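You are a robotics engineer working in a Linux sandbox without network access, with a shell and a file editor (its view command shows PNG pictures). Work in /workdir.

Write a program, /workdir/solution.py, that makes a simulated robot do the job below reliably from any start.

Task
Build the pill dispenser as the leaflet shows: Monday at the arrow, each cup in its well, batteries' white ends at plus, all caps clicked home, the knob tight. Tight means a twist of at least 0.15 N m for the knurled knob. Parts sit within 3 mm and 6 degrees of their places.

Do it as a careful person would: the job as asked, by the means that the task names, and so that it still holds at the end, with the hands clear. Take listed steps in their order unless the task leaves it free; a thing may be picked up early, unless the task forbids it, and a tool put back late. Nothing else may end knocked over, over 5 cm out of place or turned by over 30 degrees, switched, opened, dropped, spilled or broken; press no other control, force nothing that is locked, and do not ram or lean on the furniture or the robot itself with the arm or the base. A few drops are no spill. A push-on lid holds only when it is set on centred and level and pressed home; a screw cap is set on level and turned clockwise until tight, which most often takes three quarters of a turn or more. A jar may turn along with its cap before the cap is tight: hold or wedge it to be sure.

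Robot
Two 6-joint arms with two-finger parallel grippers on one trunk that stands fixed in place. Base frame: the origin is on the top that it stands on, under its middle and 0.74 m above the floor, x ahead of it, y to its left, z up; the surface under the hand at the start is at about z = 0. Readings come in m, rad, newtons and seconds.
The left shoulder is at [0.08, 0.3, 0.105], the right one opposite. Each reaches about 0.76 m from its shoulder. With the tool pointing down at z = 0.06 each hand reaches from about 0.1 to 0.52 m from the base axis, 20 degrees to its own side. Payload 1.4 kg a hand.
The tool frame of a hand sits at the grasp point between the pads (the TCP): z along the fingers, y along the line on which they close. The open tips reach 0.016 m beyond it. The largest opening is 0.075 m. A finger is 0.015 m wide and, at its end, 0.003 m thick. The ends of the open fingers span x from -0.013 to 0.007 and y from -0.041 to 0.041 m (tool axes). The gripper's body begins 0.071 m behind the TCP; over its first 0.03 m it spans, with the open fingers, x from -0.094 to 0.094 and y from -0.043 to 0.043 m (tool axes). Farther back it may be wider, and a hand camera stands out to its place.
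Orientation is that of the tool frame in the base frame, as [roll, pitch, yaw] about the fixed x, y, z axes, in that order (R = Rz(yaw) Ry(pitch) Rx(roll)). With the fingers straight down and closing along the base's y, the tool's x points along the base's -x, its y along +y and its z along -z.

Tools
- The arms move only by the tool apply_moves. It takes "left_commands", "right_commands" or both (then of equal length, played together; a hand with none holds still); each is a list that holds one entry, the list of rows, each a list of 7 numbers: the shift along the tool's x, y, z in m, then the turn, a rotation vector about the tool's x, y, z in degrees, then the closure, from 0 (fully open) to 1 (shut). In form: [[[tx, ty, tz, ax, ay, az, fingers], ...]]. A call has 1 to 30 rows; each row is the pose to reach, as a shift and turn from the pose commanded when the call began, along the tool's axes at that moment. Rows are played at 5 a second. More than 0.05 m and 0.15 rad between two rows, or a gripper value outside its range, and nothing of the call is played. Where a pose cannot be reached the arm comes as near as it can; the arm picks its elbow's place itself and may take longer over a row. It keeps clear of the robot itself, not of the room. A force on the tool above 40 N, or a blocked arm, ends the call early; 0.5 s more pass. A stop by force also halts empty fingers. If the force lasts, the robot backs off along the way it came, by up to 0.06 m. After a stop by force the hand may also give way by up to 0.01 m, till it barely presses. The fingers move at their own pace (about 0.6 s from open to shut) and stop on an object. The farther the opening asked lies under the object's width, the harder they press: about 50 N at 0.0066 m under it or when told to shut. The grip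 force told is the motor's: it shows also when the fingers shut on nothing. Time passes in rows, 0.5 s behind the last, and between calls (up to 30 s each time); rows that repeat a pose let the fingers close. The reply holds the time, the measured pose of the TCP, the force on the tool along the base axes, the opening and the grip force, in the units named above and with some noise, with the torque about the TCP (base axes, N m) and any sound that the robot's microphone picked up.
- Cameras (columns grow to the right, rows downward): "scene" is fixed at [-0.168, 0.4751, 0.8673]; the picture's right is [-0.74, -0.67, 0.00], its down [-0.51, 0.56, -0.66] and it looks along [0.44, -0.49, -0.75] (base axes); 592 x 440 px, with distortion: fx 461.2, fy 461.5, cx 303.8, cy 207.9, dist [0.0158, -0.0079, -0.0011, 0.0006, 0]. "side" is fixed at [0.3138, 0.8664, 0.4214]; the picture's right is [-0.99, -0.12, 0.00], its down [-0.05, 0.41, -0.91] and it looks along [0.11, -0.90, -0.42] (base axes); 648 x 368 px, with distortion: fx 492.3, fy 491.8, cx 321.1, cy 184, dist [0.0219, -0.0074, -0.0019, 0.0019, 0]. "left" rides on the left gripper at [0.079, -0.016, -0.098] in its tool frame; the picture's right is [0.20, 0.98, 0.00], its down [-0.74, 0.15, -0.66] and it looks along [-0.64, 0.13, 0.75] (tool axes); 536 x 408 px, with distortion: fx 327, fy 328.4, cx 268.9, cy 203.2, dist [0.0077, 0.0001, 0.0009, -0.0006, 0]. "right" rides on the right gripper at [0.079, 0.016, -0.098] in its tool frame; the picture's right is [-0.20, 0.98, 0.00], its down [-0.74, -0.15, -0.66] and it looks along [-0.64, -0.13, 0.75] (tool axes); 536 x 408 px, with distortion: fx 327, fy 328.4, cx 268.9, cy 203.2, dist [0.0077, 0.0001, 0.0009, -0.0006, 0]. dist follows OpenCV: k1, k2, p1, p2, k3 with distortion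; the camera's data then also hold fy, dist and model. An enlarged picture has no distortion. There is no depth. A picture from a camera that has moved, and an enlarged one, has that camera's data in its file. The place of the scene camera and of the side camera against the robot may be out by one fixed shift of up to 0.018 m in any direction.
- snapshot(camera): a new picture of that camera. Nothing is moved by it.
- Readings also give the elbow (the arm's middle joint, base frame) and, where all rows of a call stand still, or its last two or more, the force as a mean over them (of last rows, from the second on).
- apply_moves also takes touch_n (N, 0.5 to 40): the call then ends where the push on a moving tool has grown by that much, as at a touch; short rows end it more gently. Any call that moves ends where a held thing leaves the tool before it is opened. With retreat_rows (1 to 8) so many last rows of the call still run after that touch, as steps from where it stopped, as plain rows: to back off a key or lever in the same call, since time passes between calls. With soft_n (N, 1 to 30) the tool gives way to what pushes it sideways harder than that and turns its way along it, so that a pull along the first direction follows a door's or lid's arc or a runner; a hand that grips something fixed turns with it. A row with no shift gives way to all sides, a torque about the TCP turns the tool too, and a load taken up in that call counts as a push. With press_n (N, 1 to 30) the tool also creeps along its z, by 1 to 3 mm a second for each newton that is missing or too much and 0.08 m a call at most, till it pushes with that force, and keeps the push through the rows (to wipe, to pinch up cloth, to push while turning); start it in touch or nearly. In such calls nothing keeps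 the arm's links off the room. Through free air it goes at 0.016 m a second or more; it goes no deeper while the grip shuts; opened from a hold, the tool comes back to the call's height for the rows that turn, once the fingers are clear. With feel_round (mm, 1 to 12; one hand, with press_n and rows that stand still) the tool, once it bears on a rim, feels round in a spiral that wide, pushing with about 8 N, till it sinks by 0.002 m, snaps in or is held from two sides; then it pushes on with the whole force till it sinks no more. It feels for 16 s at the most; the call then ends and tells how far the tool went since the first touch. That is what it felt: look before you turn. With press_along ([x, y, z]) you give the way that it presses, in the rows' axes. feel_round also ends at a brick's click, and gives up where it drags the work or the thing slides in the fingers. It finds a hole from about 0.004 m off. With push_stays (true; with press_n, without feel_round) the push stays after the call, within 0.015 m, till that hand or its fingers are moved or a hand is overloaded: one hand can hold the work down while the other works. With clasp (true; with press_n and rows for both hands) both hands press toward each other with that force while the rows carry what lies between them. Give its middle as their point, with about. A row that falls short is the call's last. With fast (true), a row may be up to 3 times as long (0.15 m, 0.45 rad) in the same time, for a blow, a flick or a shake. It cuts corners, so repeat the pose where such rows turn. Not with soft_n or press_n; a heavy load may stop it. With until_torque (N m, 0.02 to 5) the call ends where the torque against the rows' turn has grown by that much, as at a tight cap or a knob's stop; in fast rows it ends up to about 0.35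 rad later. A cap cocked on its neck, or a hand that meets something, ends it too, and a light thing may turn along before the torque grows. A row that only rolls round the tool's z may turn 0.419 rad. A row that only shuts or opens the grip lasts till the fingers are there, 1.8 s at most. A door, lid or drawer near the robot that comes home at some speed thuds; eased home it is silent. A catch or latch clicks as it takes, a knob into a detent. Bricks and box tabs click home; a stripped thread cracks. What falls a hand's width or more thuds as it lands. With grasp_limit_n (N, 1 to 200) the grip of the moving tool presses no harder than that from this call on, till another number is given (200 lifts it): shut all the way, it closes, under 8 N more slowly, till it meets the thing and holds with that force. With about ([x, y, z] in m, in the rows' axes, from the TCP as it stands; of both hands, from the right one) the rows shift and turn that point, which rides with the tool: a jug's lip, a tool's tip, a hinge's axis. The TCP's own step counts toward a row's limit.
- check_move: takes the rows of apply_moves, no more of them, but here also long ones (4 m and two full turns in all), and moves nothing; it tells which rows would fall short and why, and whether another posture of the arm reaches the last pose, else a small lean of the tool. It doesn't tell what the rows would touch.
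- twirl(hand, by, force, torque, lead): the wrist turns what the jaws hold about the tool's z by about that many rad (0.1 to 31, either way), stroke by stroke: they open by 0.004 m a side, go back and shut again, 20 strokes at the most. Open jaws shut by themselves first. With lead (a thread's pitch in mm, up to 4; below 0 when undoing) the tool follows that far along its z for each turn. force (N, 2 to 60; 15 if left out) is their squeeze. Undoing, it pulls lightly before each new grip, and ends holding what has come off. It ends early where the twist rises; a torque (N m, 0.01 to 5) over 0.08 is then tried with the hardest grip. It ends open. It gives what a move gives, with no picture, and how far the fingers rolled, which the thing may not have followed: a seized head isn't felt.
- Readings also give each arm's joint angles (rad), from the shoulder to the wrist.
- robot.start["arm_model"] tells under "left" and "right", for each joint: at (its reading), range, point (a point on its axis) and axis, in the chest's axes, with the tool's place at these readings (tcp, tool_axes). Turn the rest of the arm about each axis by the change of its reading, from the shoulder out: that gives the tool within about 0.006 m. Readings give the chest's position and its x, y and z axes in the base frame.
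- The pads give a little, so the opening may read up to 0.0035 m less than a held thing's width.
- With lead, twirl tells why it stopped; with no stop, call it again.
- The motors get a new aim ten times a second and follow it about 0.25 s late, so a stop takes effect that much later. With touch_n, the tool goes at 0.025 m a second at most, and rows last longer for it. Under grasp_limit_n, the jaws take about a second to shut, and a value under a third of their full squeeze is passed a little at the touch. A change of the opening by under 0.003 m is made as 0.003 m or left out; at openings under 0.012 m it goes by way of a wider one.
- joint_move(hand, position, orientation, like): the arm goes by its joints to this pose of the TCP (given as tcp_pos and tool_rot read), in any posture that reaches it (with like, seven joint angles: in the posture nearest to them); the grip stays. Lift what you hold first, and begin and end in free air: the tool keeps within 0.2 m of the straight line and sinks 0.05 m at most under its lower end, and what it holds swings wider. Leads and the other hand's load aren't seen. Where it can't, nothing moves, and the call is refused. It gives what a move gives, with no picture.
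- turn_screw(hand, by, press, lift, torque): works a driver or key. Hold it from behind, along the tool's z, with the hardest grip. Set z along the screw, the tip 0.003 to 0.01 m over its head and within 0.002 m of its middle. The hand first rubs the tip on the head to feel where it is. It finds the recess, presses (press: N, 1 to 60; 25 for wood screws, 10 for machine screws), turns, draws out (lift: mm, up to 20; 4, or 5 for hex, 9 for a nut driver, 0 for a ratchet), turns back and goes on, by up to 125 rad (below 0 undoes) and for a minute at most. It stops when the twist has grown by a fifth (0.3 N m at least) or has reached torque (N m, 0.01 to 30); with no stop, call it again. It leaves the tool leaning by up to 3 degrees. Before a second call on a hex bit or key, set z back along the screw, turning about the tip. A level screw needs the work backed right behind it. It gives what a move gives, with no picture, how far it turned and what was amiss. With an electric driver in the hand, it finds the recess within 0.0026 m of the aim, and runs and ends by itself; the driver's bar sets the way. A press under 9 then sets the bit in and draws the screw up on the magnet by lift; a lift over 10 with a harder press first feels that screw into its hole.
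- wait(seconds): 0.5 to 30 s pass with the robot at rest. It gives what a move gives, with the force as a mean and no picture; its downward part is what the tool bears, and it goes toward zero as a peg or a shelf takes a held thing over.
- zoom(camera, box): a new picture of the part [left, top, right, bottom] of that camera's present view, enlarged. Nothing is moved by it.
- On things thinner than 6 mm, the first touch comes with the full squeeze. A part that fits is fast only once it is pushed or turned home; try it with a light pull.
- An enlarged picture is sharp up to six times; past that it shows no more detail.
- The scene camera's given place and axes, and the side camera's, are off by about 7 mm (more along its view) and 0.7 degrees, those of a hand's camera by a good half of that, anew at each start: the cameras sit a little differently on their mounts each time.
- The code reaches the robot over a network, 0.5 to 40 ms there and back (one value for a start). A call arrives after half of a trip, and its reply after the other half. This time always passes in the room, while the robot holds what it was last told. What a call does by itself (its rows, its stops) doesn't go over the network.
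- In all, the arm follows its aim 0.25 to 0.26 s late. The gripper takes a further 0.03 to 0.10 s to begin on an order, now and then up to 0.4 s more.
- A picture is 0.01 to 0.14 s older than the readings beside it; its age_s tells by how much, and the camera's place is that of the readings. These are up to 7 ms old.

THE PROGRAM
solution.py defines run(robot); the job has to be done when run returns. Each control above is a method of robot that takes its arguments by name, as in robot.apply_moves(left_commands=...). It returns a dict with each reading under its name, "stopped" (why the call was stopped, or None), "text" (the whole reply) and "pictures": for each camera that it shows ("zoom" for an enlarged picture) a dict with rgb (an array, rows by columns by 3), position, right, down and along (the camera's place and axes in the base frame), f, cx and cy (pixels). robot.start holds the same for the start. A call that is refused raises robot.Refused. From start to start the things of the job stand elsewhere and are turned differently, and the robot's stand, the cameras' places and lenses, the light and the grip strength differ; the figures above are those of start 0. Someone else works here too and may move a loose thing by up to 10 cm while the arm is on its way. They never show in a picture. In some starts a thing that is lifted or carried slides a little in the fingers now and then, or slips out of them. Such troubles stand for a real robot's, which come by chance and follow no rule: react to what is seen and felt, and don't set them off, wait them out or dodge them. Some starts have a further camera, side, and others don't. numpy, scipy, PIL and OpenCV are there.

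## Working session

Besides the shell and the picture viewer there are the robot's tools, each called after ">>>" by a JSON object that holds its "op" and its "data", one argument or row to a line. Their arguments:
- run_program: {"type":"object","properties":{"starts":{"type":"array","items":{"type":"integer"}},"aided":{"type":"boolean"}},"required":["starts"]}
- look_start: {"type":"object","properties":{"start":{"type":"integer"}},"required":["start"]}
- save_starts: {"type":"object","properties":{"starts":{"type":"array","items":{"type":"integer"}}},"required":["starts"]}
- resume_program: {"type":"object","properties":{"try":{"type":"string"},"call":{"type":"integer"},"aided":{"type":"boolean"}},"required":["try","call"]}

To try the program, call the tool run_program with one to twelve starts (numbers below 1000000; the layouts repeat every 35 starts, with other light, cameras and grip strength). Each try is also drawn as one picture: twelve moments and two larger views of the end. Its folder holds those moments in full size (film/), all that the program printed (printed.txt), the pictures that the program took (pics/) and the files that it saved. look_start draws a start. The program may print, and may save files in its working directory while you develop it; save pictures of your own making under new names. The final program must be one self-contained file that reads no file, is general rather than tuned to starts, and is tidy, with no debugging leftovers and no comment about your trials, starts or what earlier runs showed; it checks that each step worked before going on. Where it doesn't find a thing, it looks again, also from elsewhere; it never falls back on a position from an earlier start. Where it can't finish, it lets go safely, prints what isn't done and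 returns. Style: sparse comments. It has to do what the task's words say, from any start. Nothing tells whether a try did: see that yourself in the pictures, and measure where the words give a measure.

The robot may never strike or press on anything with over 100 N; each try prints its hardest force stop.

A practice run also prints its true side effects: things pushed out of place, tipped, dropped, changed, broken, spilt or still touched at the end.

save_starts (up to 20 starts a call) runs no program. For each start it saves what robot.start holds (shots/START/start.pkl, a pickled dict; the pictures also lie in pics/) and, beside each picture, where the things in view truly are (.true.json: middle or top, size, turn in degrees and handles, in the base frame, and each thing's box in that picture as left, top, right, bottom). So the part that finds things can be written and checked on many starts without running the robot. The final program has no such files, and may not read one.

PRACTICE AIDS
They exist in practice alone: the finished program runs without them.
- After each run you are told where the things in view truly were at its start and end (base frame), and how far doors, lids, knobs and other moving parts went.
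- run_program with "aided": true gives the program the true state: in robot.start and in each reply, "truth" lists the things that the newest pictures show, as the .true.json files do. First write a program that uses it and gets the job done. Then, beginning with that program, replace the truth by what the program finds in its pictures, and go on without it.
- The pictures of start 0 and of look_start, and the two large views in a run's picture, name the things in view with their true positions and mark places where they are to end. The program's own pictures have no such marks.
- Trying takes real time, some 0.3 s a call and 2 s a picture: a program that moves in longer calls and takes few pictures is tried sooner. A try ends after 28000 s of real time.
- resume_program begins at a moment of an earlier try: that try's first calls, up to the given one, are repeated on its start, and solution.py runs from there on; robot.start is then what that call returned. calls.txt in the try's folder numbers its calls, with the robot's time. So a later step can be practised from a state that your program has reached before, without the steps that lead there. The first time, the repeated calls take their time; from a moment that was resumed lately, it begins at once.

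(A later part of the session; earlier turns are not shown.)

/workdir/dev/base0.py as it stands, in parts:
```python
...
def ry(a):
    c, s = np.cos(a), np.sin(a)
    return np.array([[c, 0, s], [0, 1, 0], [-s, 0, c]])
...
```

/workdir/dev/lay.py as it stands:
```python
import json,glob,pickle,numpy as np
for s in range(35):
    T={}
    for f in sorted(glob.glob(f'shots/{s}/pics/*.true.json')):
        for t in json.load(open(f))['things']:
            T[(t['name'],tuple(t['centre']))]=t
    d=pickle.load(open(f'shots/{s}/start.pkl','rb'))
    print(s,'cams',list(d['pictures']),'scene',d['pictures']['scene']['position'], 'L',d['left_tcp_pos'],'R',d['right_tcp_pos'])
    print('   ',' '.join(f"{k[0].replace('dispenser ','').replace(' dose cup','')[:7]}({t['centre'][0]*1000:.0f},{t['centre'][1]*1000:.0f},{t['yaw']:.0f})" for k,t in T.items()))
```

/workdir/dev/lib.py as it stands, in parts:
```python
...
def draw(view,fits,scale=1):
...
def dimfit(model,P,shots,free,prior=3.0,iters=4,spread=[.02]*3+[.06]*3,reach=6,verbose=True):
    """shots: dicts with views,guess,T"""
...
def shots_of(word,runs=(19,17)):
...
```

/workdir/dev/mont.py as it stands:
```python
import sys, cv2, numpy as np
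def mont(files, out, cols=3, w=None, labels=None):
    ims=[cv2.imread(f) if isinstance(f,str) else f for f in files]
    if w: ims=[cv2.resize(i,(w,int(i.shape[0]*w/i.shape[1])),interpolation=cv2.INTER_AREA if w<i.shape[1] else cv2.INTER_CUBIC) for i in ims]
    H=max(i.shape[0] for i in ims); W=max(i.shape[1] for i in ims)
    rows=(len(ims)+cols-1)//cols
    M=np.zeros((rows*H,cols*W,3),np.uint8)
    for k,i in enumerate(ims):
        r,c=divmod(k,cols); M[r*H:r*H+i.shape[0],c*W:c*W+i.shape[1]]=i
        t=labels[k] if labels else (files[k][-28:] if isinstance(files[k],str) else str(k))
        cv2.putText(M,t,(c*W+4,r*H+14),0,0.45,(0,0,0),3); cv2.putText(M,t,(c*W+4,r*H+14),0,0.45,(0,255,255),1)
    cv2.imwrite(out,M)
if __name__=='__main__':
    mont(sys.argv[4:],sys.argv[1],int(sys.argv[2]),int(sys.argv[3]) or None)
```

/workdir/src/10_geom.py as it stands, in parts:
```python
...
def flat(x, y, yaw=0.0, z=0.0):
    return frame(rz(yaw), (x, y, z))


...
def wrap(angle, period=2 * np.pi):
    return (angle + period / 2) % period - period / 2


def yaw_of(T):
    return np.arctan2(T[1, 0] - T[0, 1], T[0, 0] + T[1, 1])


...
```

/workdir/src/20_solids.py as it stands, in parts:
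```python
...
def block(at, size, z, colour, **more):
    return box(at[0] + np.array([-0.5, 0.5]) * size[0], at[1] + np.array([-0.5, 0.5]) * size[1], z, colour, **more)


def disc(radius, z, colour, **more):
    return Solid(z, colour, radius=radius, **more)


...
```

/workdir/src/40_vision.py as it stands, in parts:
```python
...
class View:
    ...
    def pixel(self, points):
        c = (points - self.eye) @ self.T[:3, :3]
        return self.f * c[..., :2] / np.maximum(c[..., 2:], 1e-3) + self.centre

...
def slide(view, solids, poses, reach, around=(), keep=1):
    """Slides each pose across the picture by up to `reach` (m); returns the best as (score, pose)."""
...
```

View /workdir/v/a.png

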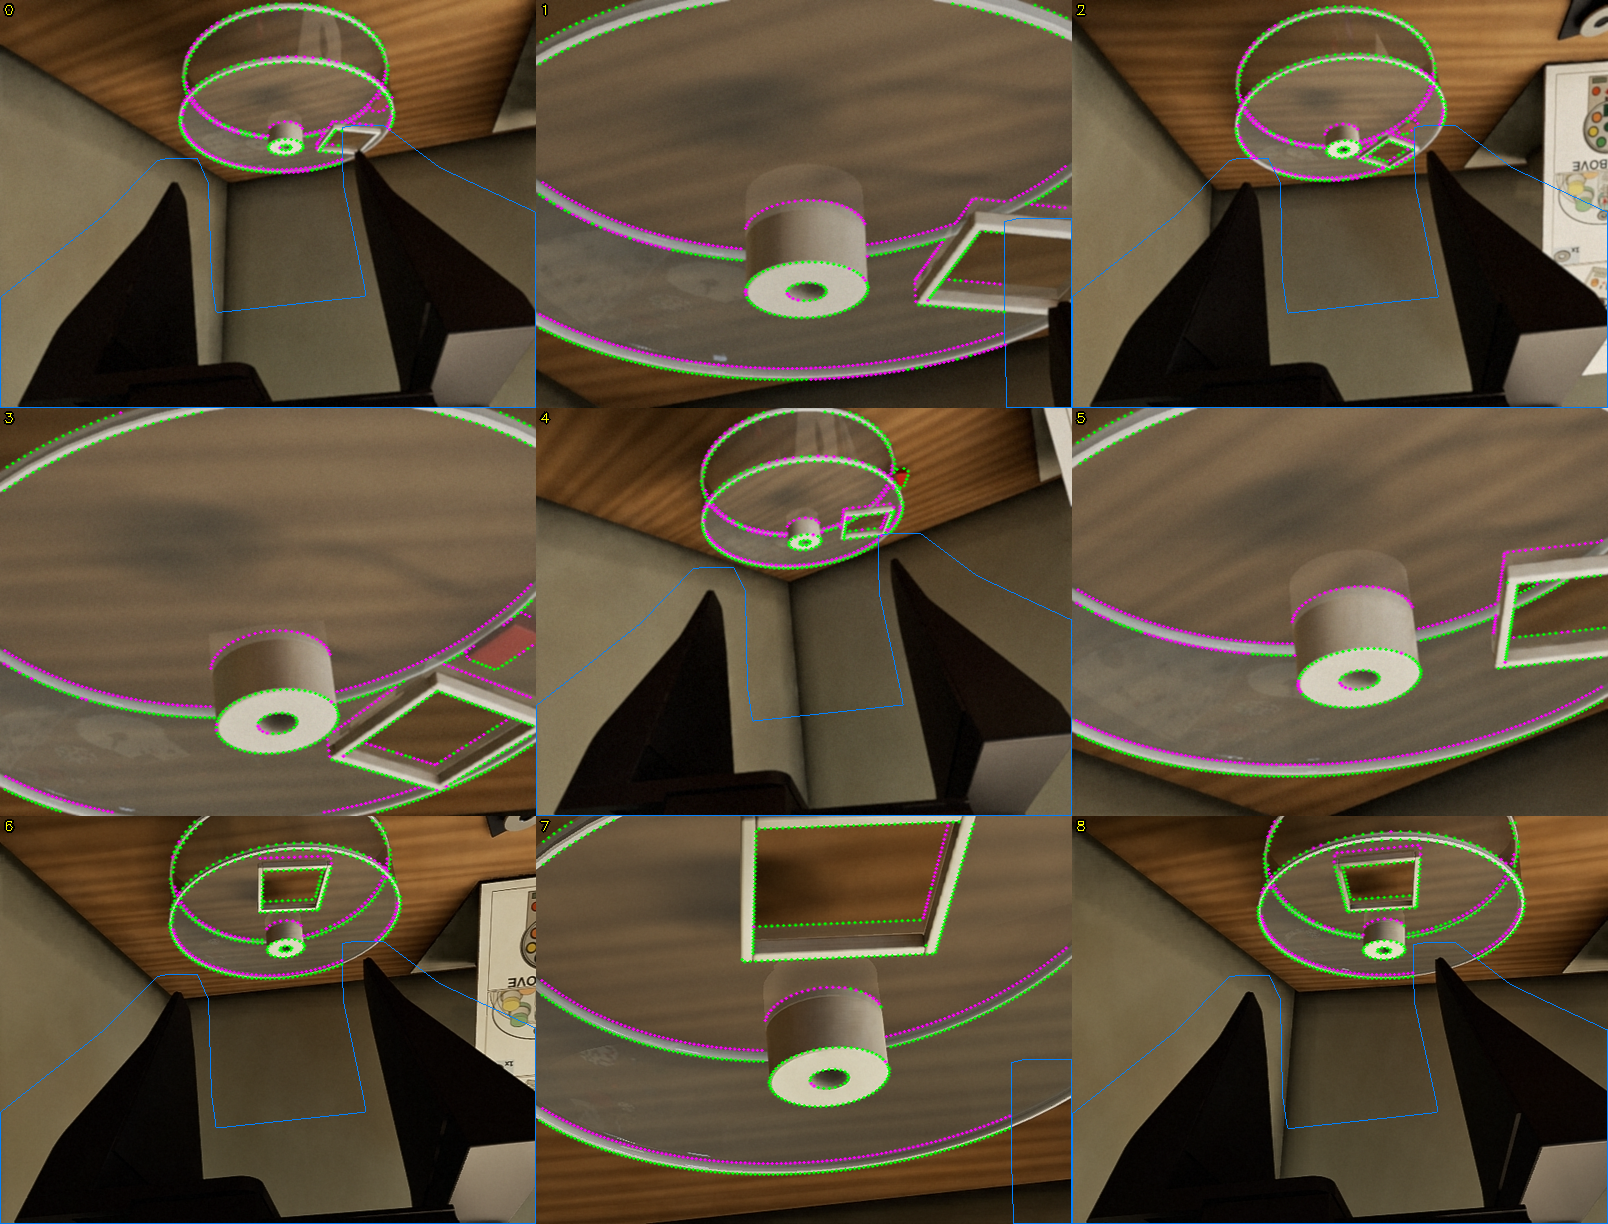

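```bash
cd /workdir; cat > dev/t.py <<'E'
exec(open('dev/lib.py').read())
ims=[]
for w in ('thursday','dispenser battery','hatch','lens','lid','knob','washer'):
    shots=shots_of(w)
    for sh in shots[::2][:5] if len(shots)>5 else shots:
        v=sh['views'][0]; p=v.pixel(np.array(sh['thing']['centre']))
        x,y=int(np.clip(p[0]-170,0,536-340)),int(np.clip(p[1]-150,0,408-300)); ims.append(v.rgb[y:y+300,x:x+340,::-1])
mont(ims,'v/a.png',5,w=320)
E
python3 dev/t.py
```

```text
(no output)
```

View /workdir/v/a.png

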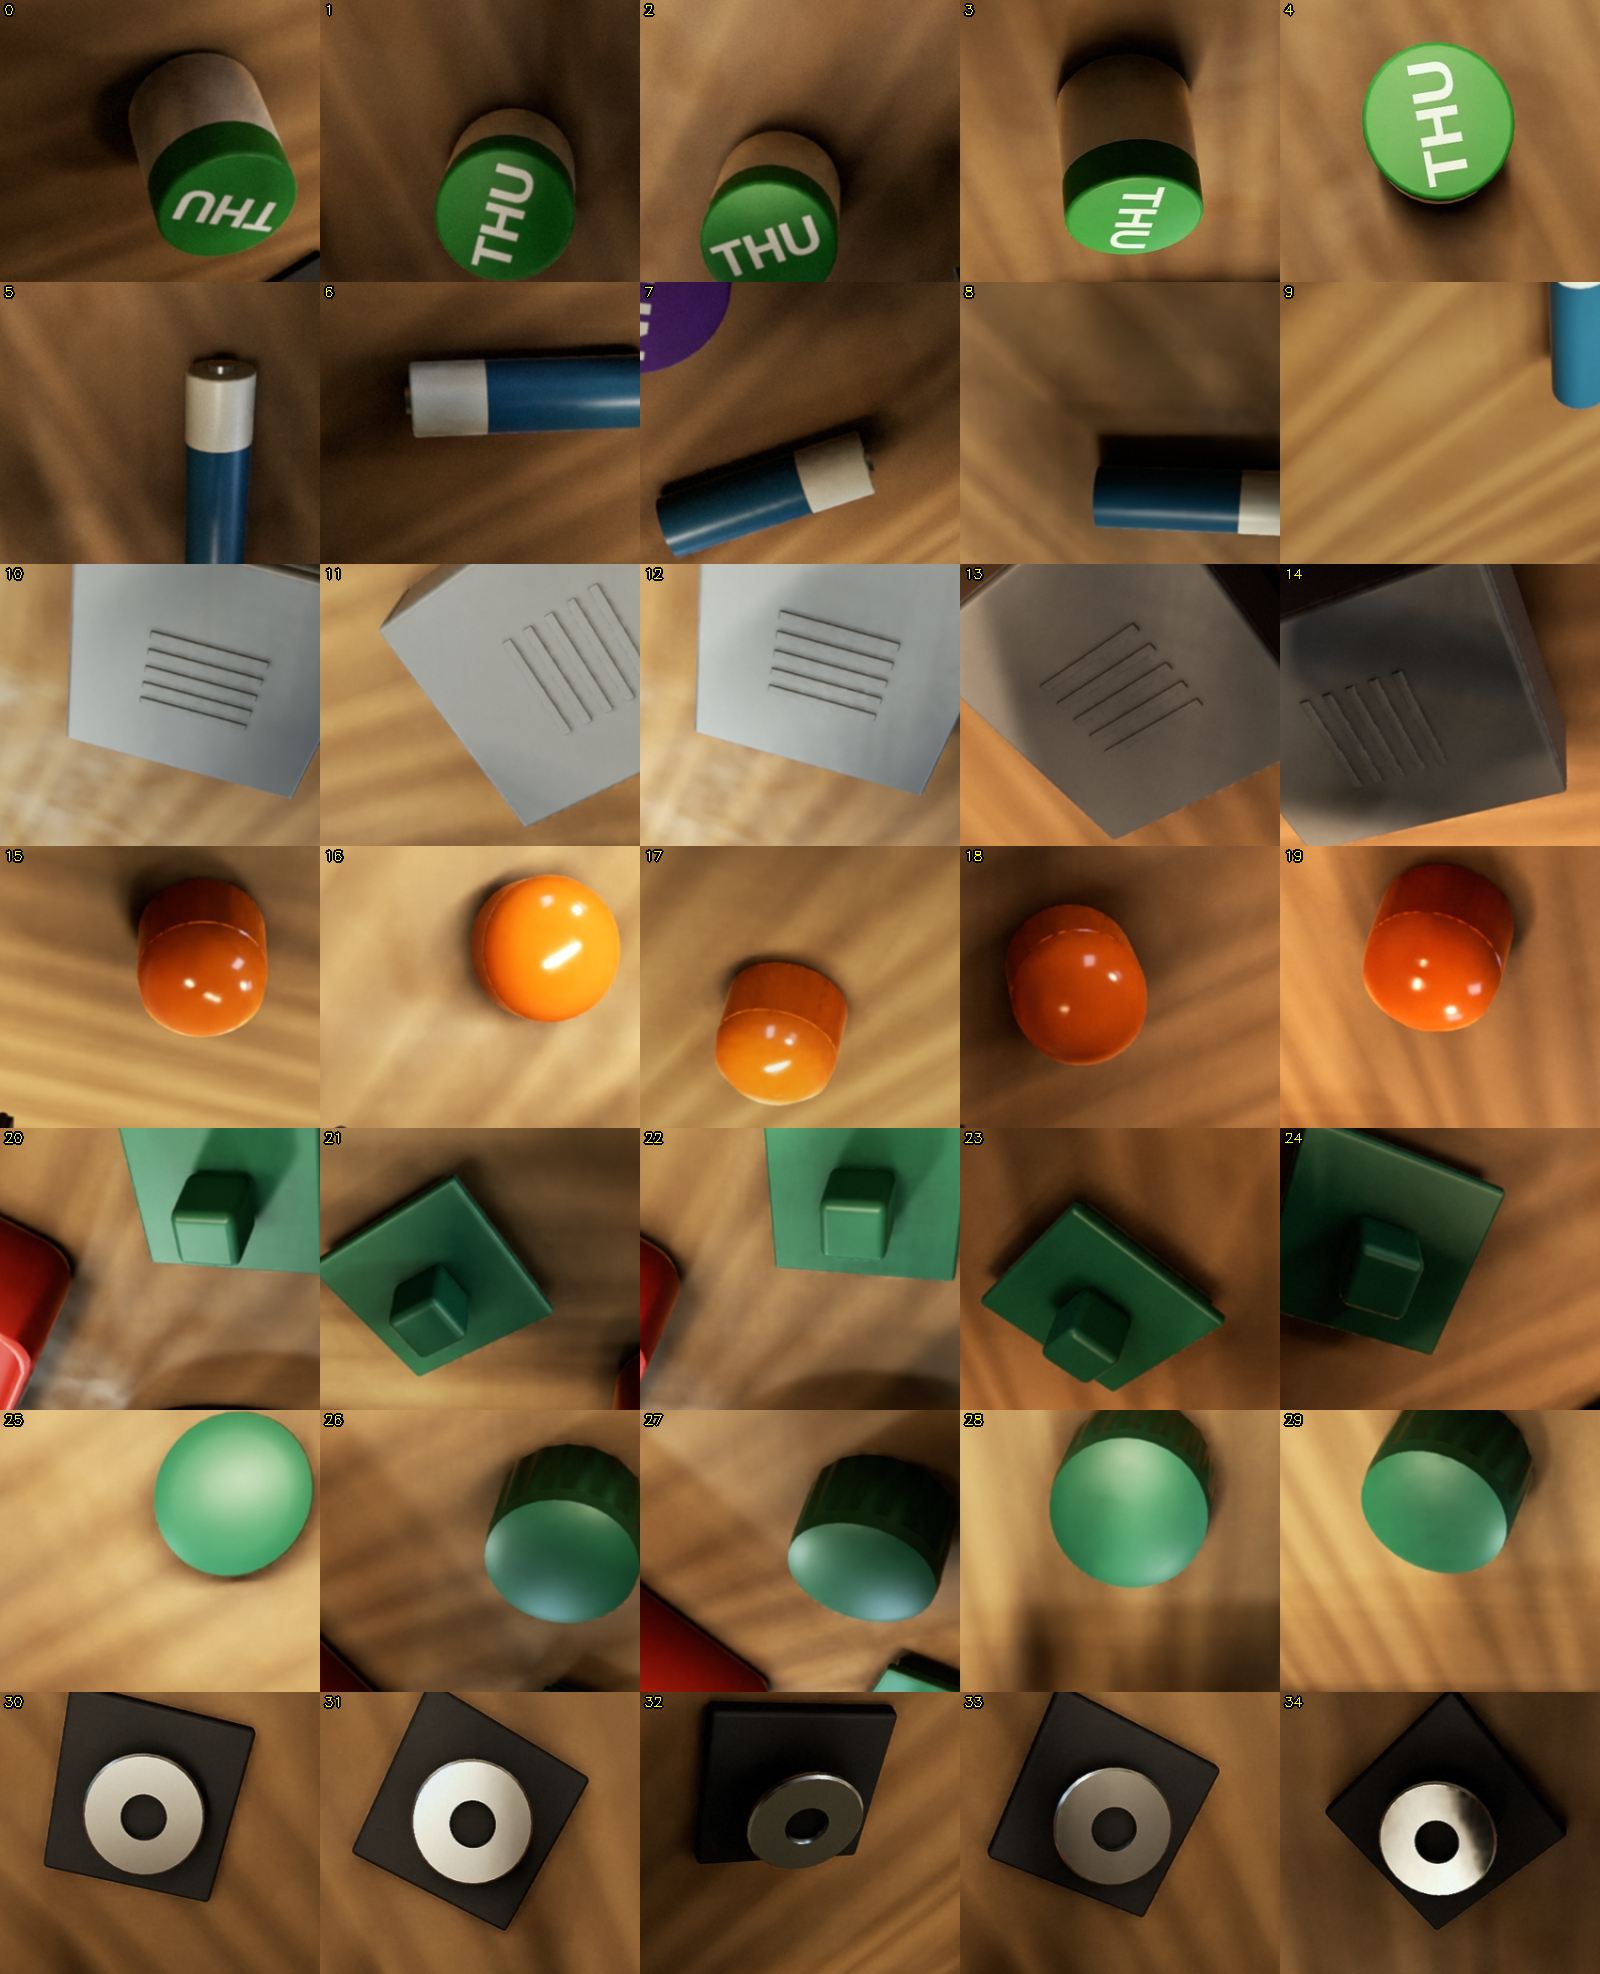

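```bash
cd /workdir; cat > dev/t.py <<'E'
exec(open('dev/lib.py').read())
GREEN=(45,120,80); BLUE=(25,85,135); ORANGE=(225,85,10); STEEL=(200,195,180)
ALONG=ry(np.pi/2)
M={}
M['thursday']=(lambda P:[disc(15,(P['c'],32),(45,160,55),edges='sfc',fillet=P['f']),disc(P['r'],(0,P['c']),(190,150,110),edges='')],dict(c=25,f=0.7,r=14.7),['c'],0)
M['dispenser battery']=(lambda P:[disc(7,(-25,P['w']),BLUE,R=ALONG,at=(0,0,7),edges='sf',fillet=0.4),disc(7,(P['w'],P['e']),WHITE,R=ALONG,at=(0,0,7),edges='s',fillet=0.4)],dict(w=10,e=23.7),['w','e'],0)
M['hatch']=(lambda P:[block((0,0),(P['a'],64),(0,P['h']),(140,140,138),edges='sc',fillet=0.3)],dict(a=57,h=20.5),['a'],90)
M['lens']=(lambda P:[disc(14.5,(0,P['h']),ORANGE,edges='s',fillet=0.3),disc(P['r'],(P['h'],24.5),ORANGE,edges='s',fillet=P['f'])],dict(h=14,r=14.3,f=11),['f','h'],0)
M['lid']=(lambda P:[block((0,0),(42,42),(P['p0'],P['p1']),GREEN,edges='sc',fillet=0.4),block((0,0),(P['k'],P['k']),(P['p1'],23),GREEN,edges='sc',fillet=P['f']),block((0,0),(36,36),(0,P['p0']),GREEN,edges='')],dict(p0=6,p1=9,k=13,f=1.),['p0','p1','k'],0)
M['knob']=(lambda P:[disc(P['r'],(0,P['h']),GREEN,edges='sc',fillet=0.3)],dict(r=17,h=19),['h'],0)
M['washer']=(lambda P:[disc(13,(12,14),STEEL,bore=P['b'],edges='s'),block((0,0),(P['s'],P['s']),(0,P['h']),(35,30,28),edges='s',fillet=0.5)],dict(b=5,s=40,h=3),['b','s','h'],0)
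ims=[]
for w,(model,P,free,y0) in M.items():
    shots=shots_of(w); S=model(P); print(w)
    for sh in shots:
        t=sh['thing']; v=sh['views'][0]; G=flat(t['centre'][0],t['centre'][1],(t['yaw']+y0)*DEG)
        ys=[0] if w in('thursday','lens','knob') else [-4,0,4]+([176,180,184] if 'batt' in w else [])
        if w=='washer': ys=range(0,90,6)
        r=slide(v,S,[G@flat(0,0,a*DEG) for a in ys],0.03)
        r=r[0] if r else (0,G)
        sp=[.01,.01,.008,.02,.02,.1]
        f=Fit([v],S,r[1],sp,reach=16); sh['guess']=r[1]; sh['T']=f.T; sh['spread']=sp
        print('   %.2f %.2f %.0f'%(r[0],f.score,wrap(yaw_of(f.T)-yaw_of(G))/DEG),end='')
    print()
    P=dimfit(model,P,shots,free,iters=6,reach=10,verbose=False); print(np.round([sh['fit'].score for sh in shots],2))
    for sh in shots[::2][:5] if len(shots)>5 else shots:
        v=sh['views'][0]; p=v.pixel(sh['T'][:3,3]+[0,0,.012])
        x,y=int(np.clip(p[0]-170,0,536-340)),int(np.clip(p[1]-150,0,408-300)); ims.append(draw(v,[sh['fit']])[y:y+300,x:x+340])
mont(ims,'v/a.png',5,w=300)
E
python3 dev/t.py
```

```text
thursday
   0.79 0.54 0   0.57 0.59 0   0.72 0.66 -0   0.78 0.54 0   0.57 0.62 0   0.68 0.83 -0   0.74 0.61 -0   0.75 0.79 0   0.65 0.83 0   0.78 0.84 -0
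c=22.86
[0.71 0.74 0.73 0.69 0.69 0.84 0.73 0.8  0.83 0.81]
dispenser battery
   0.41 0.52 -1   0.46 0.50 0   0.55 0.80 -1   0.55 0.44 -3   0.43 0.25 3   0.77 0.62 -2   0.47 0.36 -4   0.41 0.63 -4   0.86 0.78 2   0.78 0.47 -0   0.84 0.57 5   0.57 0.31 3   0.59 0.36 3   0.80 0.43 5   0.42 0.18 2   0.66 0.35 1   0.73 0.56 -1   0.39 0.15 -1   0.88 0.58 1   0.61 0.35 3
w=8.64(0.3), e=23.90(0.4)
[0.51 0.51 0.82 0.43 0.26 0.63 0.56 0.66 0.82 0.62 0.62 0.44 0.47 0.46 0.22 0.53 0.8  0.38 0.82 0.35]
hatch
   0.57 0.72 -2   0.45 0.86 -3   0.45 0.80 -3   0.46 0.87 -3   0.54 0.66 -2   0.78 0.87 0   0.56 0.73 0   0.76 0.83 -0   0.48 0.63 0   0.80 0.67 1
a=56.36
[0.81 0.84 0.79 0.85 0.82 0.86 0.77 0.82 0.63 0.68]
lens
   0.93 0.72 -0   0.89 0.95 0   0.87 0.89 -0   0.89 0.79 0   0.91 0.66 -0   0.93 0.94 -0   0.87 0.69 0   0.95 0.92 -0   0.86 0.77 0   0.93 0.97 0
f=8.66(1.1), h=13.83(2.9)
[0.78 0.96 0.88 0.82 0.71 0.95 0.77 0.94 0.86 0.97]
lid
   0.63 0.59 -2   0.55 0.70 -2   0.40 0.61 -1   0.60 0.71 -3   0.65 0.72 -3   0.67 0.51 -0   0.53 0.60 1   0.47 0.61 1   0.60 0.60 1   0.58 0.63 1
p0=6.26(3.0), p1=8.75, k=13.40
[0.69 0.71 0.68 0.71 0.75 0.62 0.62 0.63 0.55 0.66]
knob
   0.90 0.84 0   0.71 0.48 -0   0.70 0.58 0   0.82 0.78 0   0.78 0.81 -0
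h=14.13(2.3)
[0.84 0.5  0.63 0.78 0.81]
washer
   0.88 0.73 2   0.92 0.73 2   0.70 0.68 2   0.91 0.78 2   0.91 0.81 2
b=4.92, s=40.65(0.2), h=3.74(0.3)
[0.88 0.87 0.77 0.87 0.89]
```

View /workdir/v/a.png

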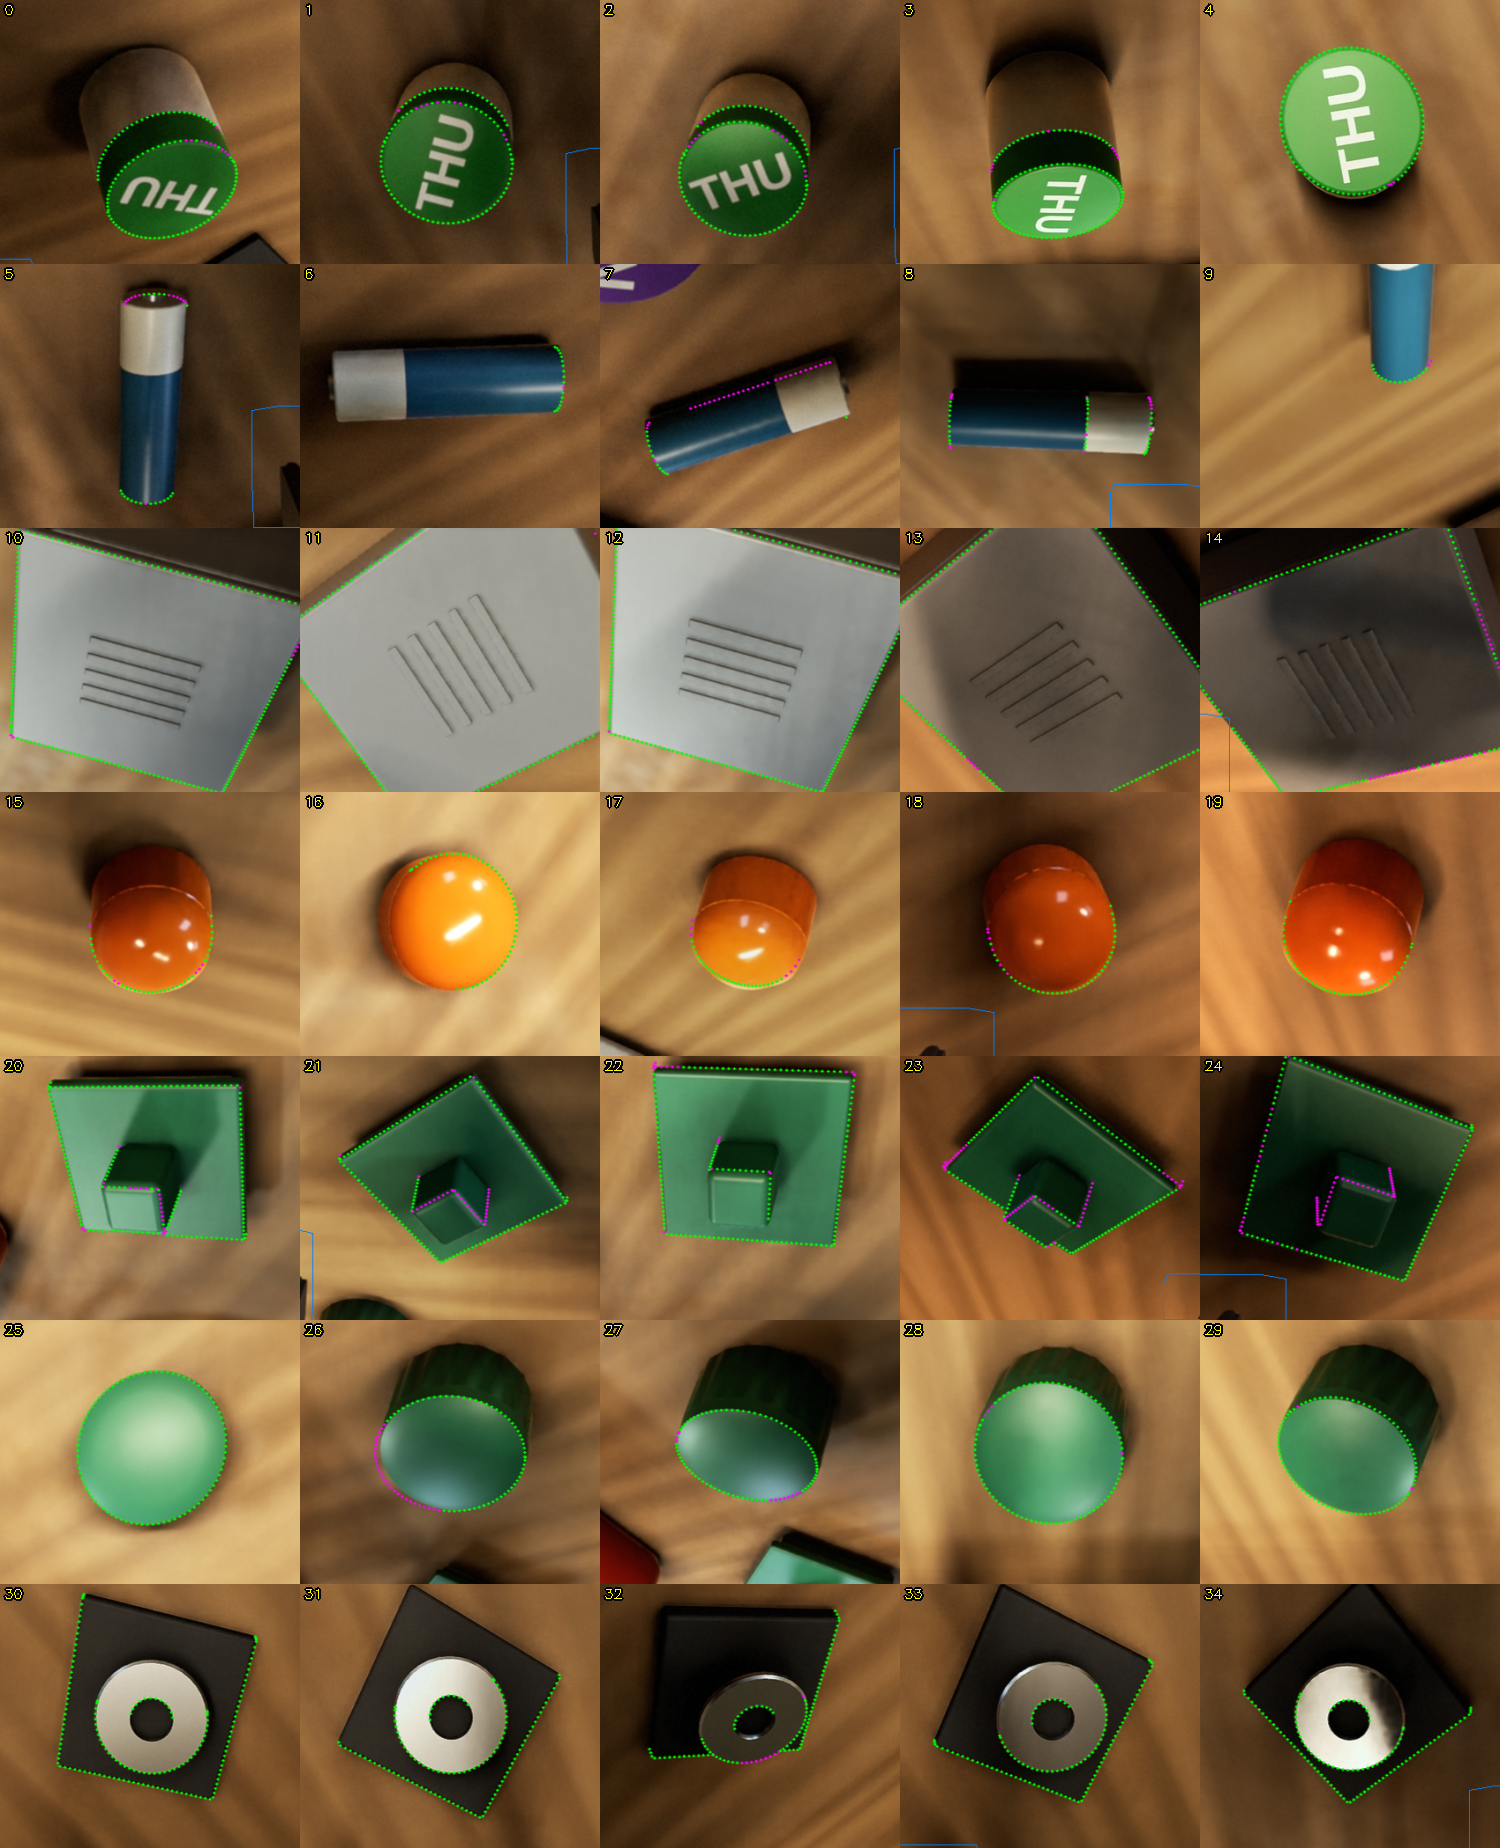

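```bash
cd /workdir; ls shots/0 shots/0/pics; python3 dev/mont.py v/a.png 3 0 $(for s in 0 3 5 12 17 19 24 29 33; do ls shots/$s/pics/*scene.png; done); python3 dev/lay.py | cut -c1-220 | head -40
```

```text
shots/0:
pics
start.pkl

shots/0/pics:
000_left.json
000_left.png
000_left.true.json
000_right.json
000_right.png
000_right.true.json
000_scene.json
000_scene.png
000_scene.true.json
000_side.json
000_side.png
000_side.true.json
0 cams ['scene', 'right', 'left', 'side'] scene [-0.168   0.4751  0.8673] L [0.396, 0.296, 0.1185] R [0.3979, -0.2961, 0.1207]
    base(360,-80,-90) monday(221,-290,18) tuesday(146,-115,-148) wednesd(205,-412,9) thursda(369,-247,-166) friday(142,-291,-119) saturda(316,-409,-12) sunday(199,-237,-107) cup whe(415,145,-50) cover(493,-460,-97) cover
1 cams ['scene', 'right', 'left', 'side'] scene [-0.47    0.9584  0.9959] L [0.396, 0.2966, 0.1154] R [0.3974, -0.2959, 0.1206]
    base(349,111,-86) monday(316,-125,-79) tuesday(130,-12,58) wednesd(217,-91,-120) thursda(381,-35,-106) friday(162,-98,-84) saturda(221,-219,143) sunday(320,-57,101) cup whe(407,377,-67) cover(521,-225,-28) cover w(45
2 cams ['scene', 'right', 'left', 'side'] scene [-0.1196 -0.3614  1.0285] L [0.3949, 0.296, 0.1167] R [0.3978, -0.2962, 0.1207]
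    base(362,113,-90) monday(362,-109,-101) tuesday(191,-54,-100) wednesd(232,-192,167) thursda(298,-89,-97) friday(296,-179,-127) saturda(240,-292,-161) sunday(273,-15,24) cup whe(405,365,-43) cover(512,-248,15) cover w
3 cams ['scene', 'right', 'left', 'side'] scene [-0.3572 -0.978   0.753 ] L [0.3957, 0.2959, 0.1145] R [0.3983, -0.296, 0.1268]
    base(342,-369,89) monday(263,-610,76) tuesday(91,-458,46) wednesd(254,-714,46) thursda(362,-535,-65) friday(100,-580,-163) saturda(252,-785,-138) sunday(260,-507,-108) cup whe(351,-154,93) cover(487,-748,-93) cover w
4 cams ['scene', 'right', 'left', 'side'] scene [-0.1815  1.1012  0.9679] L [0.3963, 0.2961, 0.1155] R [0.3971, -0.296, 0.1209]
    base(360,120,-90) monday(399,-151,115) tuesday(134,169,152) wednesd(284,-236,-31) thursda(255,-17,-100) friday(115,-5,-83) saturda(204,-176,-106) sunday(260,-71,-124) cup whe(398,351,-53) cover(560,-262,151) cover w(
5 cams ['scene', 'right', 'left', 'side'] scene [0.5767 0.5872 0.7891] L [0.3954, 0.2962, 0.1151] R [0.3976, -0.2964, 0.1207]
    base(339,-184,-84) monday(236,-411,-46) tuesday(146,-277,-104) wednesd(128,-441,-58) thursda(367,-369,-87) friday(202,-355,-11) saturda(287,-538,-129) sunday(302,-353,-91) cup whe(398,43,179) cover(466,-544,90) cover
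6 cams ['scene', 'right', 'left', 'side'] scene [-0.2374  0.8722  0.9805] L [0.3968, 0.296, 0.1153] R [0.399, -0.2965, 0.1203]
    base(360,-72,-92) monday(338,-351,-166) tuesday(221,-295,70) wednesd(231,-476,87) thursda(374,-247,-80) friday(247,-385,27) saturda(354,-453,174) sunday(306,-255,98) cup whe(372,155,-103) cover(536,-395,109) cover w(
7 cams ['scene', 'right', 'left', 'side'] scene [-0.2076  0.5788  1.0171] L [0.3967, 0.296, 0.1154] R [0.3971, -0.2962, 0.1206]
    base(357,119,-89) monday(238,-22,-75) tuesday(106,137,148) wednesd(147,-203,-72) thursda(379,-32,-97) friday(177,-72,-55) saturda(322,-244,93) sunday(299,-54,74) cup whe(415,345,-50) cover(491,-209,-80) cover w(453,-
8 cams ['scene', 'right', 'left', 'side'] scene [-0.2381  0.7099  0.858 ] L [0.3969, 0.2957, 0.116] R [0.3967, -0.2957, 0.1215]
    base(360,120,-90) monday(251,-86,-9) tuesday(303,-72,85) wednesd(347,-226,-122) thursda(408,-96,44) friday(144,-82,-164) saturda(290,-166,48) sunday(364,-5,-84) cup whe(399,342,-50) cover(506,-253,-23) cover w(474,-3
9 cams ['scene', 'right', 'left', 'side'] scene [-0.2883  0.7385  1.0679] L [0.3973, 0.2958, 0.109] R [0.3976, -0.296, 0.1204]
    base(360,-80,-90) monday(356,-300,87) tuesday(172,-216,26) wednesd(231,-332,-100) thursda(385,-236,-119) friday(178,-279,-142) saturda(201,-402,92) sunday(301,-261,-84) cup whe(415,145,-50) cover(494,-408,11) cover w
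10 cams ['scene', 'right', 'left', 'side'] scene [-0.317   0.7904  1.1832] L [0.3964, 0.2956, 0.1208] R [0.3969, -0.296, 0.1265]
    base(361,7,-92) monday(327,-261,-86) tuesday(190,-75,-10) wednesd(257,-217,-22) thursda(327,-147,103) friday(243,-322,10) saturda(336,-334,170) sunday(225,-147,-177) cup whe(415,245,-50) cover(470,-323,175) cover w(4
11 cams ['scene', 'right', 'left', 'side'] scene [-0.0615  0.3861  1.    ] L [0.3965, 0.2962, 0.1157] R [0.1888, -0.6285, 0.1189]
    base(360,-386,-90) monday(305,-627,-55) tuesday(129,-434,179) wednesd(260,-700,7) thursda(377,-539,-105) friday(89,-553,2) saturda(360,-708,177) sunday(361,-600,-74) cup whe(390,-145,-32) cover(516,-699,100) cover w(
12 cams ['scene', 'right', 'left', 'side'] scene [-0.2414 -0.3774  0.9789] L [0.3985, 0.2966, 0.1204] R [0.3968, -0.296, 0.1208]
    base(360,120,-90) monday(257,-160,179) tuesday(189,-35,132) wednesd(95,-56,127) thursda(356,-78,-105) friday(302,-100,-92) saturda(313,-162,-101) sunday(319,-11,-120) cup whe(393,354,-173) cover(467,-248,-21) cover w
13 cams ['scene', 'right', 'left', 'side'] scene [-0.3077  0.4288  0.8922] L [0.3962, 0.2964, 0.1151] R [0.3976, -0.2961, 0.1212]
    base(360,-80,-90) monday(238,-347,-80) tuesday(163,-284,-6) wednesd(110,-439,-73) thursda(383,-227,161) friday(231,-233,-58) saturda(234,-401,-67) sunday(328,-236,-166) cup whe(374,161,-81) cover(498,-461,51) cover w
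14 cams ['scene', 'right', 'left', 'side'] scene [-0.3586  0.7859  0.8956] L [0.3976, 0.2966, 0.1084] R [0.3986, -0.2965, 0.1204]
    base(360,-180,-90) monday(314,-460,-17) tuesday(245,-336,161) wednesd(222,-478,129) thursda(372,-340,-110) friday(164,-282,-28) saturda(287,-583,146) sunday(303,-324,39) cup whe(396,47,-63) cover(518,-551,-159) cover
15 cams ['scene', 'right', 'left', 'side'] scene [-0.1733  0.3525  0.9878] L [0.3948, 0.2958, 0.1138] R [0.0856, -0.643, 0.1185]
    base(322,-332,-92) monday(250,-630,125) tuesday(202,-517,114) wednesd(194,-728,85) thursda(333,-539,-131) friday(25,-467,-5) saturda(313,-747,78) sunday(282,-461,-7) cup whe(339,-95,177) cover(493,-709,4) cover w(424
16 cams ['scene', 'right', 'left', 'side'] scene [-0.0201  0.5103  1.0139] L [0.3966, 0.2955, 0.1152] R [0.3974, -0.2962, 0.1209]
    base(367,35,-94) monday(309,-231,-89) tuesday(100,-85,-16) wednesd(217,-356,-95) thursda(397,-102,-124) friday(228,-217,164) saturda(209,-306,-73) sunday(182,8,-39) cup whe(365,259,-174) cover(519,-335,136) cover w(4
17 cams ['scene', 'right', 'left', 'side'] scene [-0.1452 -0.8002  0.8813] L [0.3971, 0.2962, 0.1151] R [0.397, -0.2956, 0.1206]
    base(360,-180,-90) monday(259,-448,-91) tuesday(142,-257,107) wednesd(161,-460,157) thursda(395,-311,71) friday(132,-351,-136) saturda(308,-511,-139) sunday(288,-362,-83) cup whe(415,45,-50) cover(493,-541,-98) cover
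18 cams ['scene', 'right', 'left', 'side'] scene [-0.372   0.5631  0.7719] L [0.3975, 0.2957, 0.1198] R [0.3976, -0.296, 0.1231]
    base(310,-130,-90) monday(283,-368,-2) tuesday(133,-220,-55) wednesd(79,-538,-24) thursda(339,-285,-88) friday(301,-431,133) saturda(255,-488,152) sunday(160,-289,-85) cup whe(285,144,-47) cover(469,-511,153) cover w
19 cams ['scene', 'right', 'left', 'side'] scene [-0.4663  1.1028  1.5574] L [0.3987, 0.296, 0.1198] R [0.3987, -0.2957, 0.1199]
    base(360,120,-90) monday(278,-134,-79) tuesday(67,70,-122) wednesd(96,-111,-102) thursda(380,-71,-130) friday(155,-113,38) saturda(181,-195,-146) sunday(307,-66,115) cup whe(395,371,-61) cover(551,-246,144) battery(2
```

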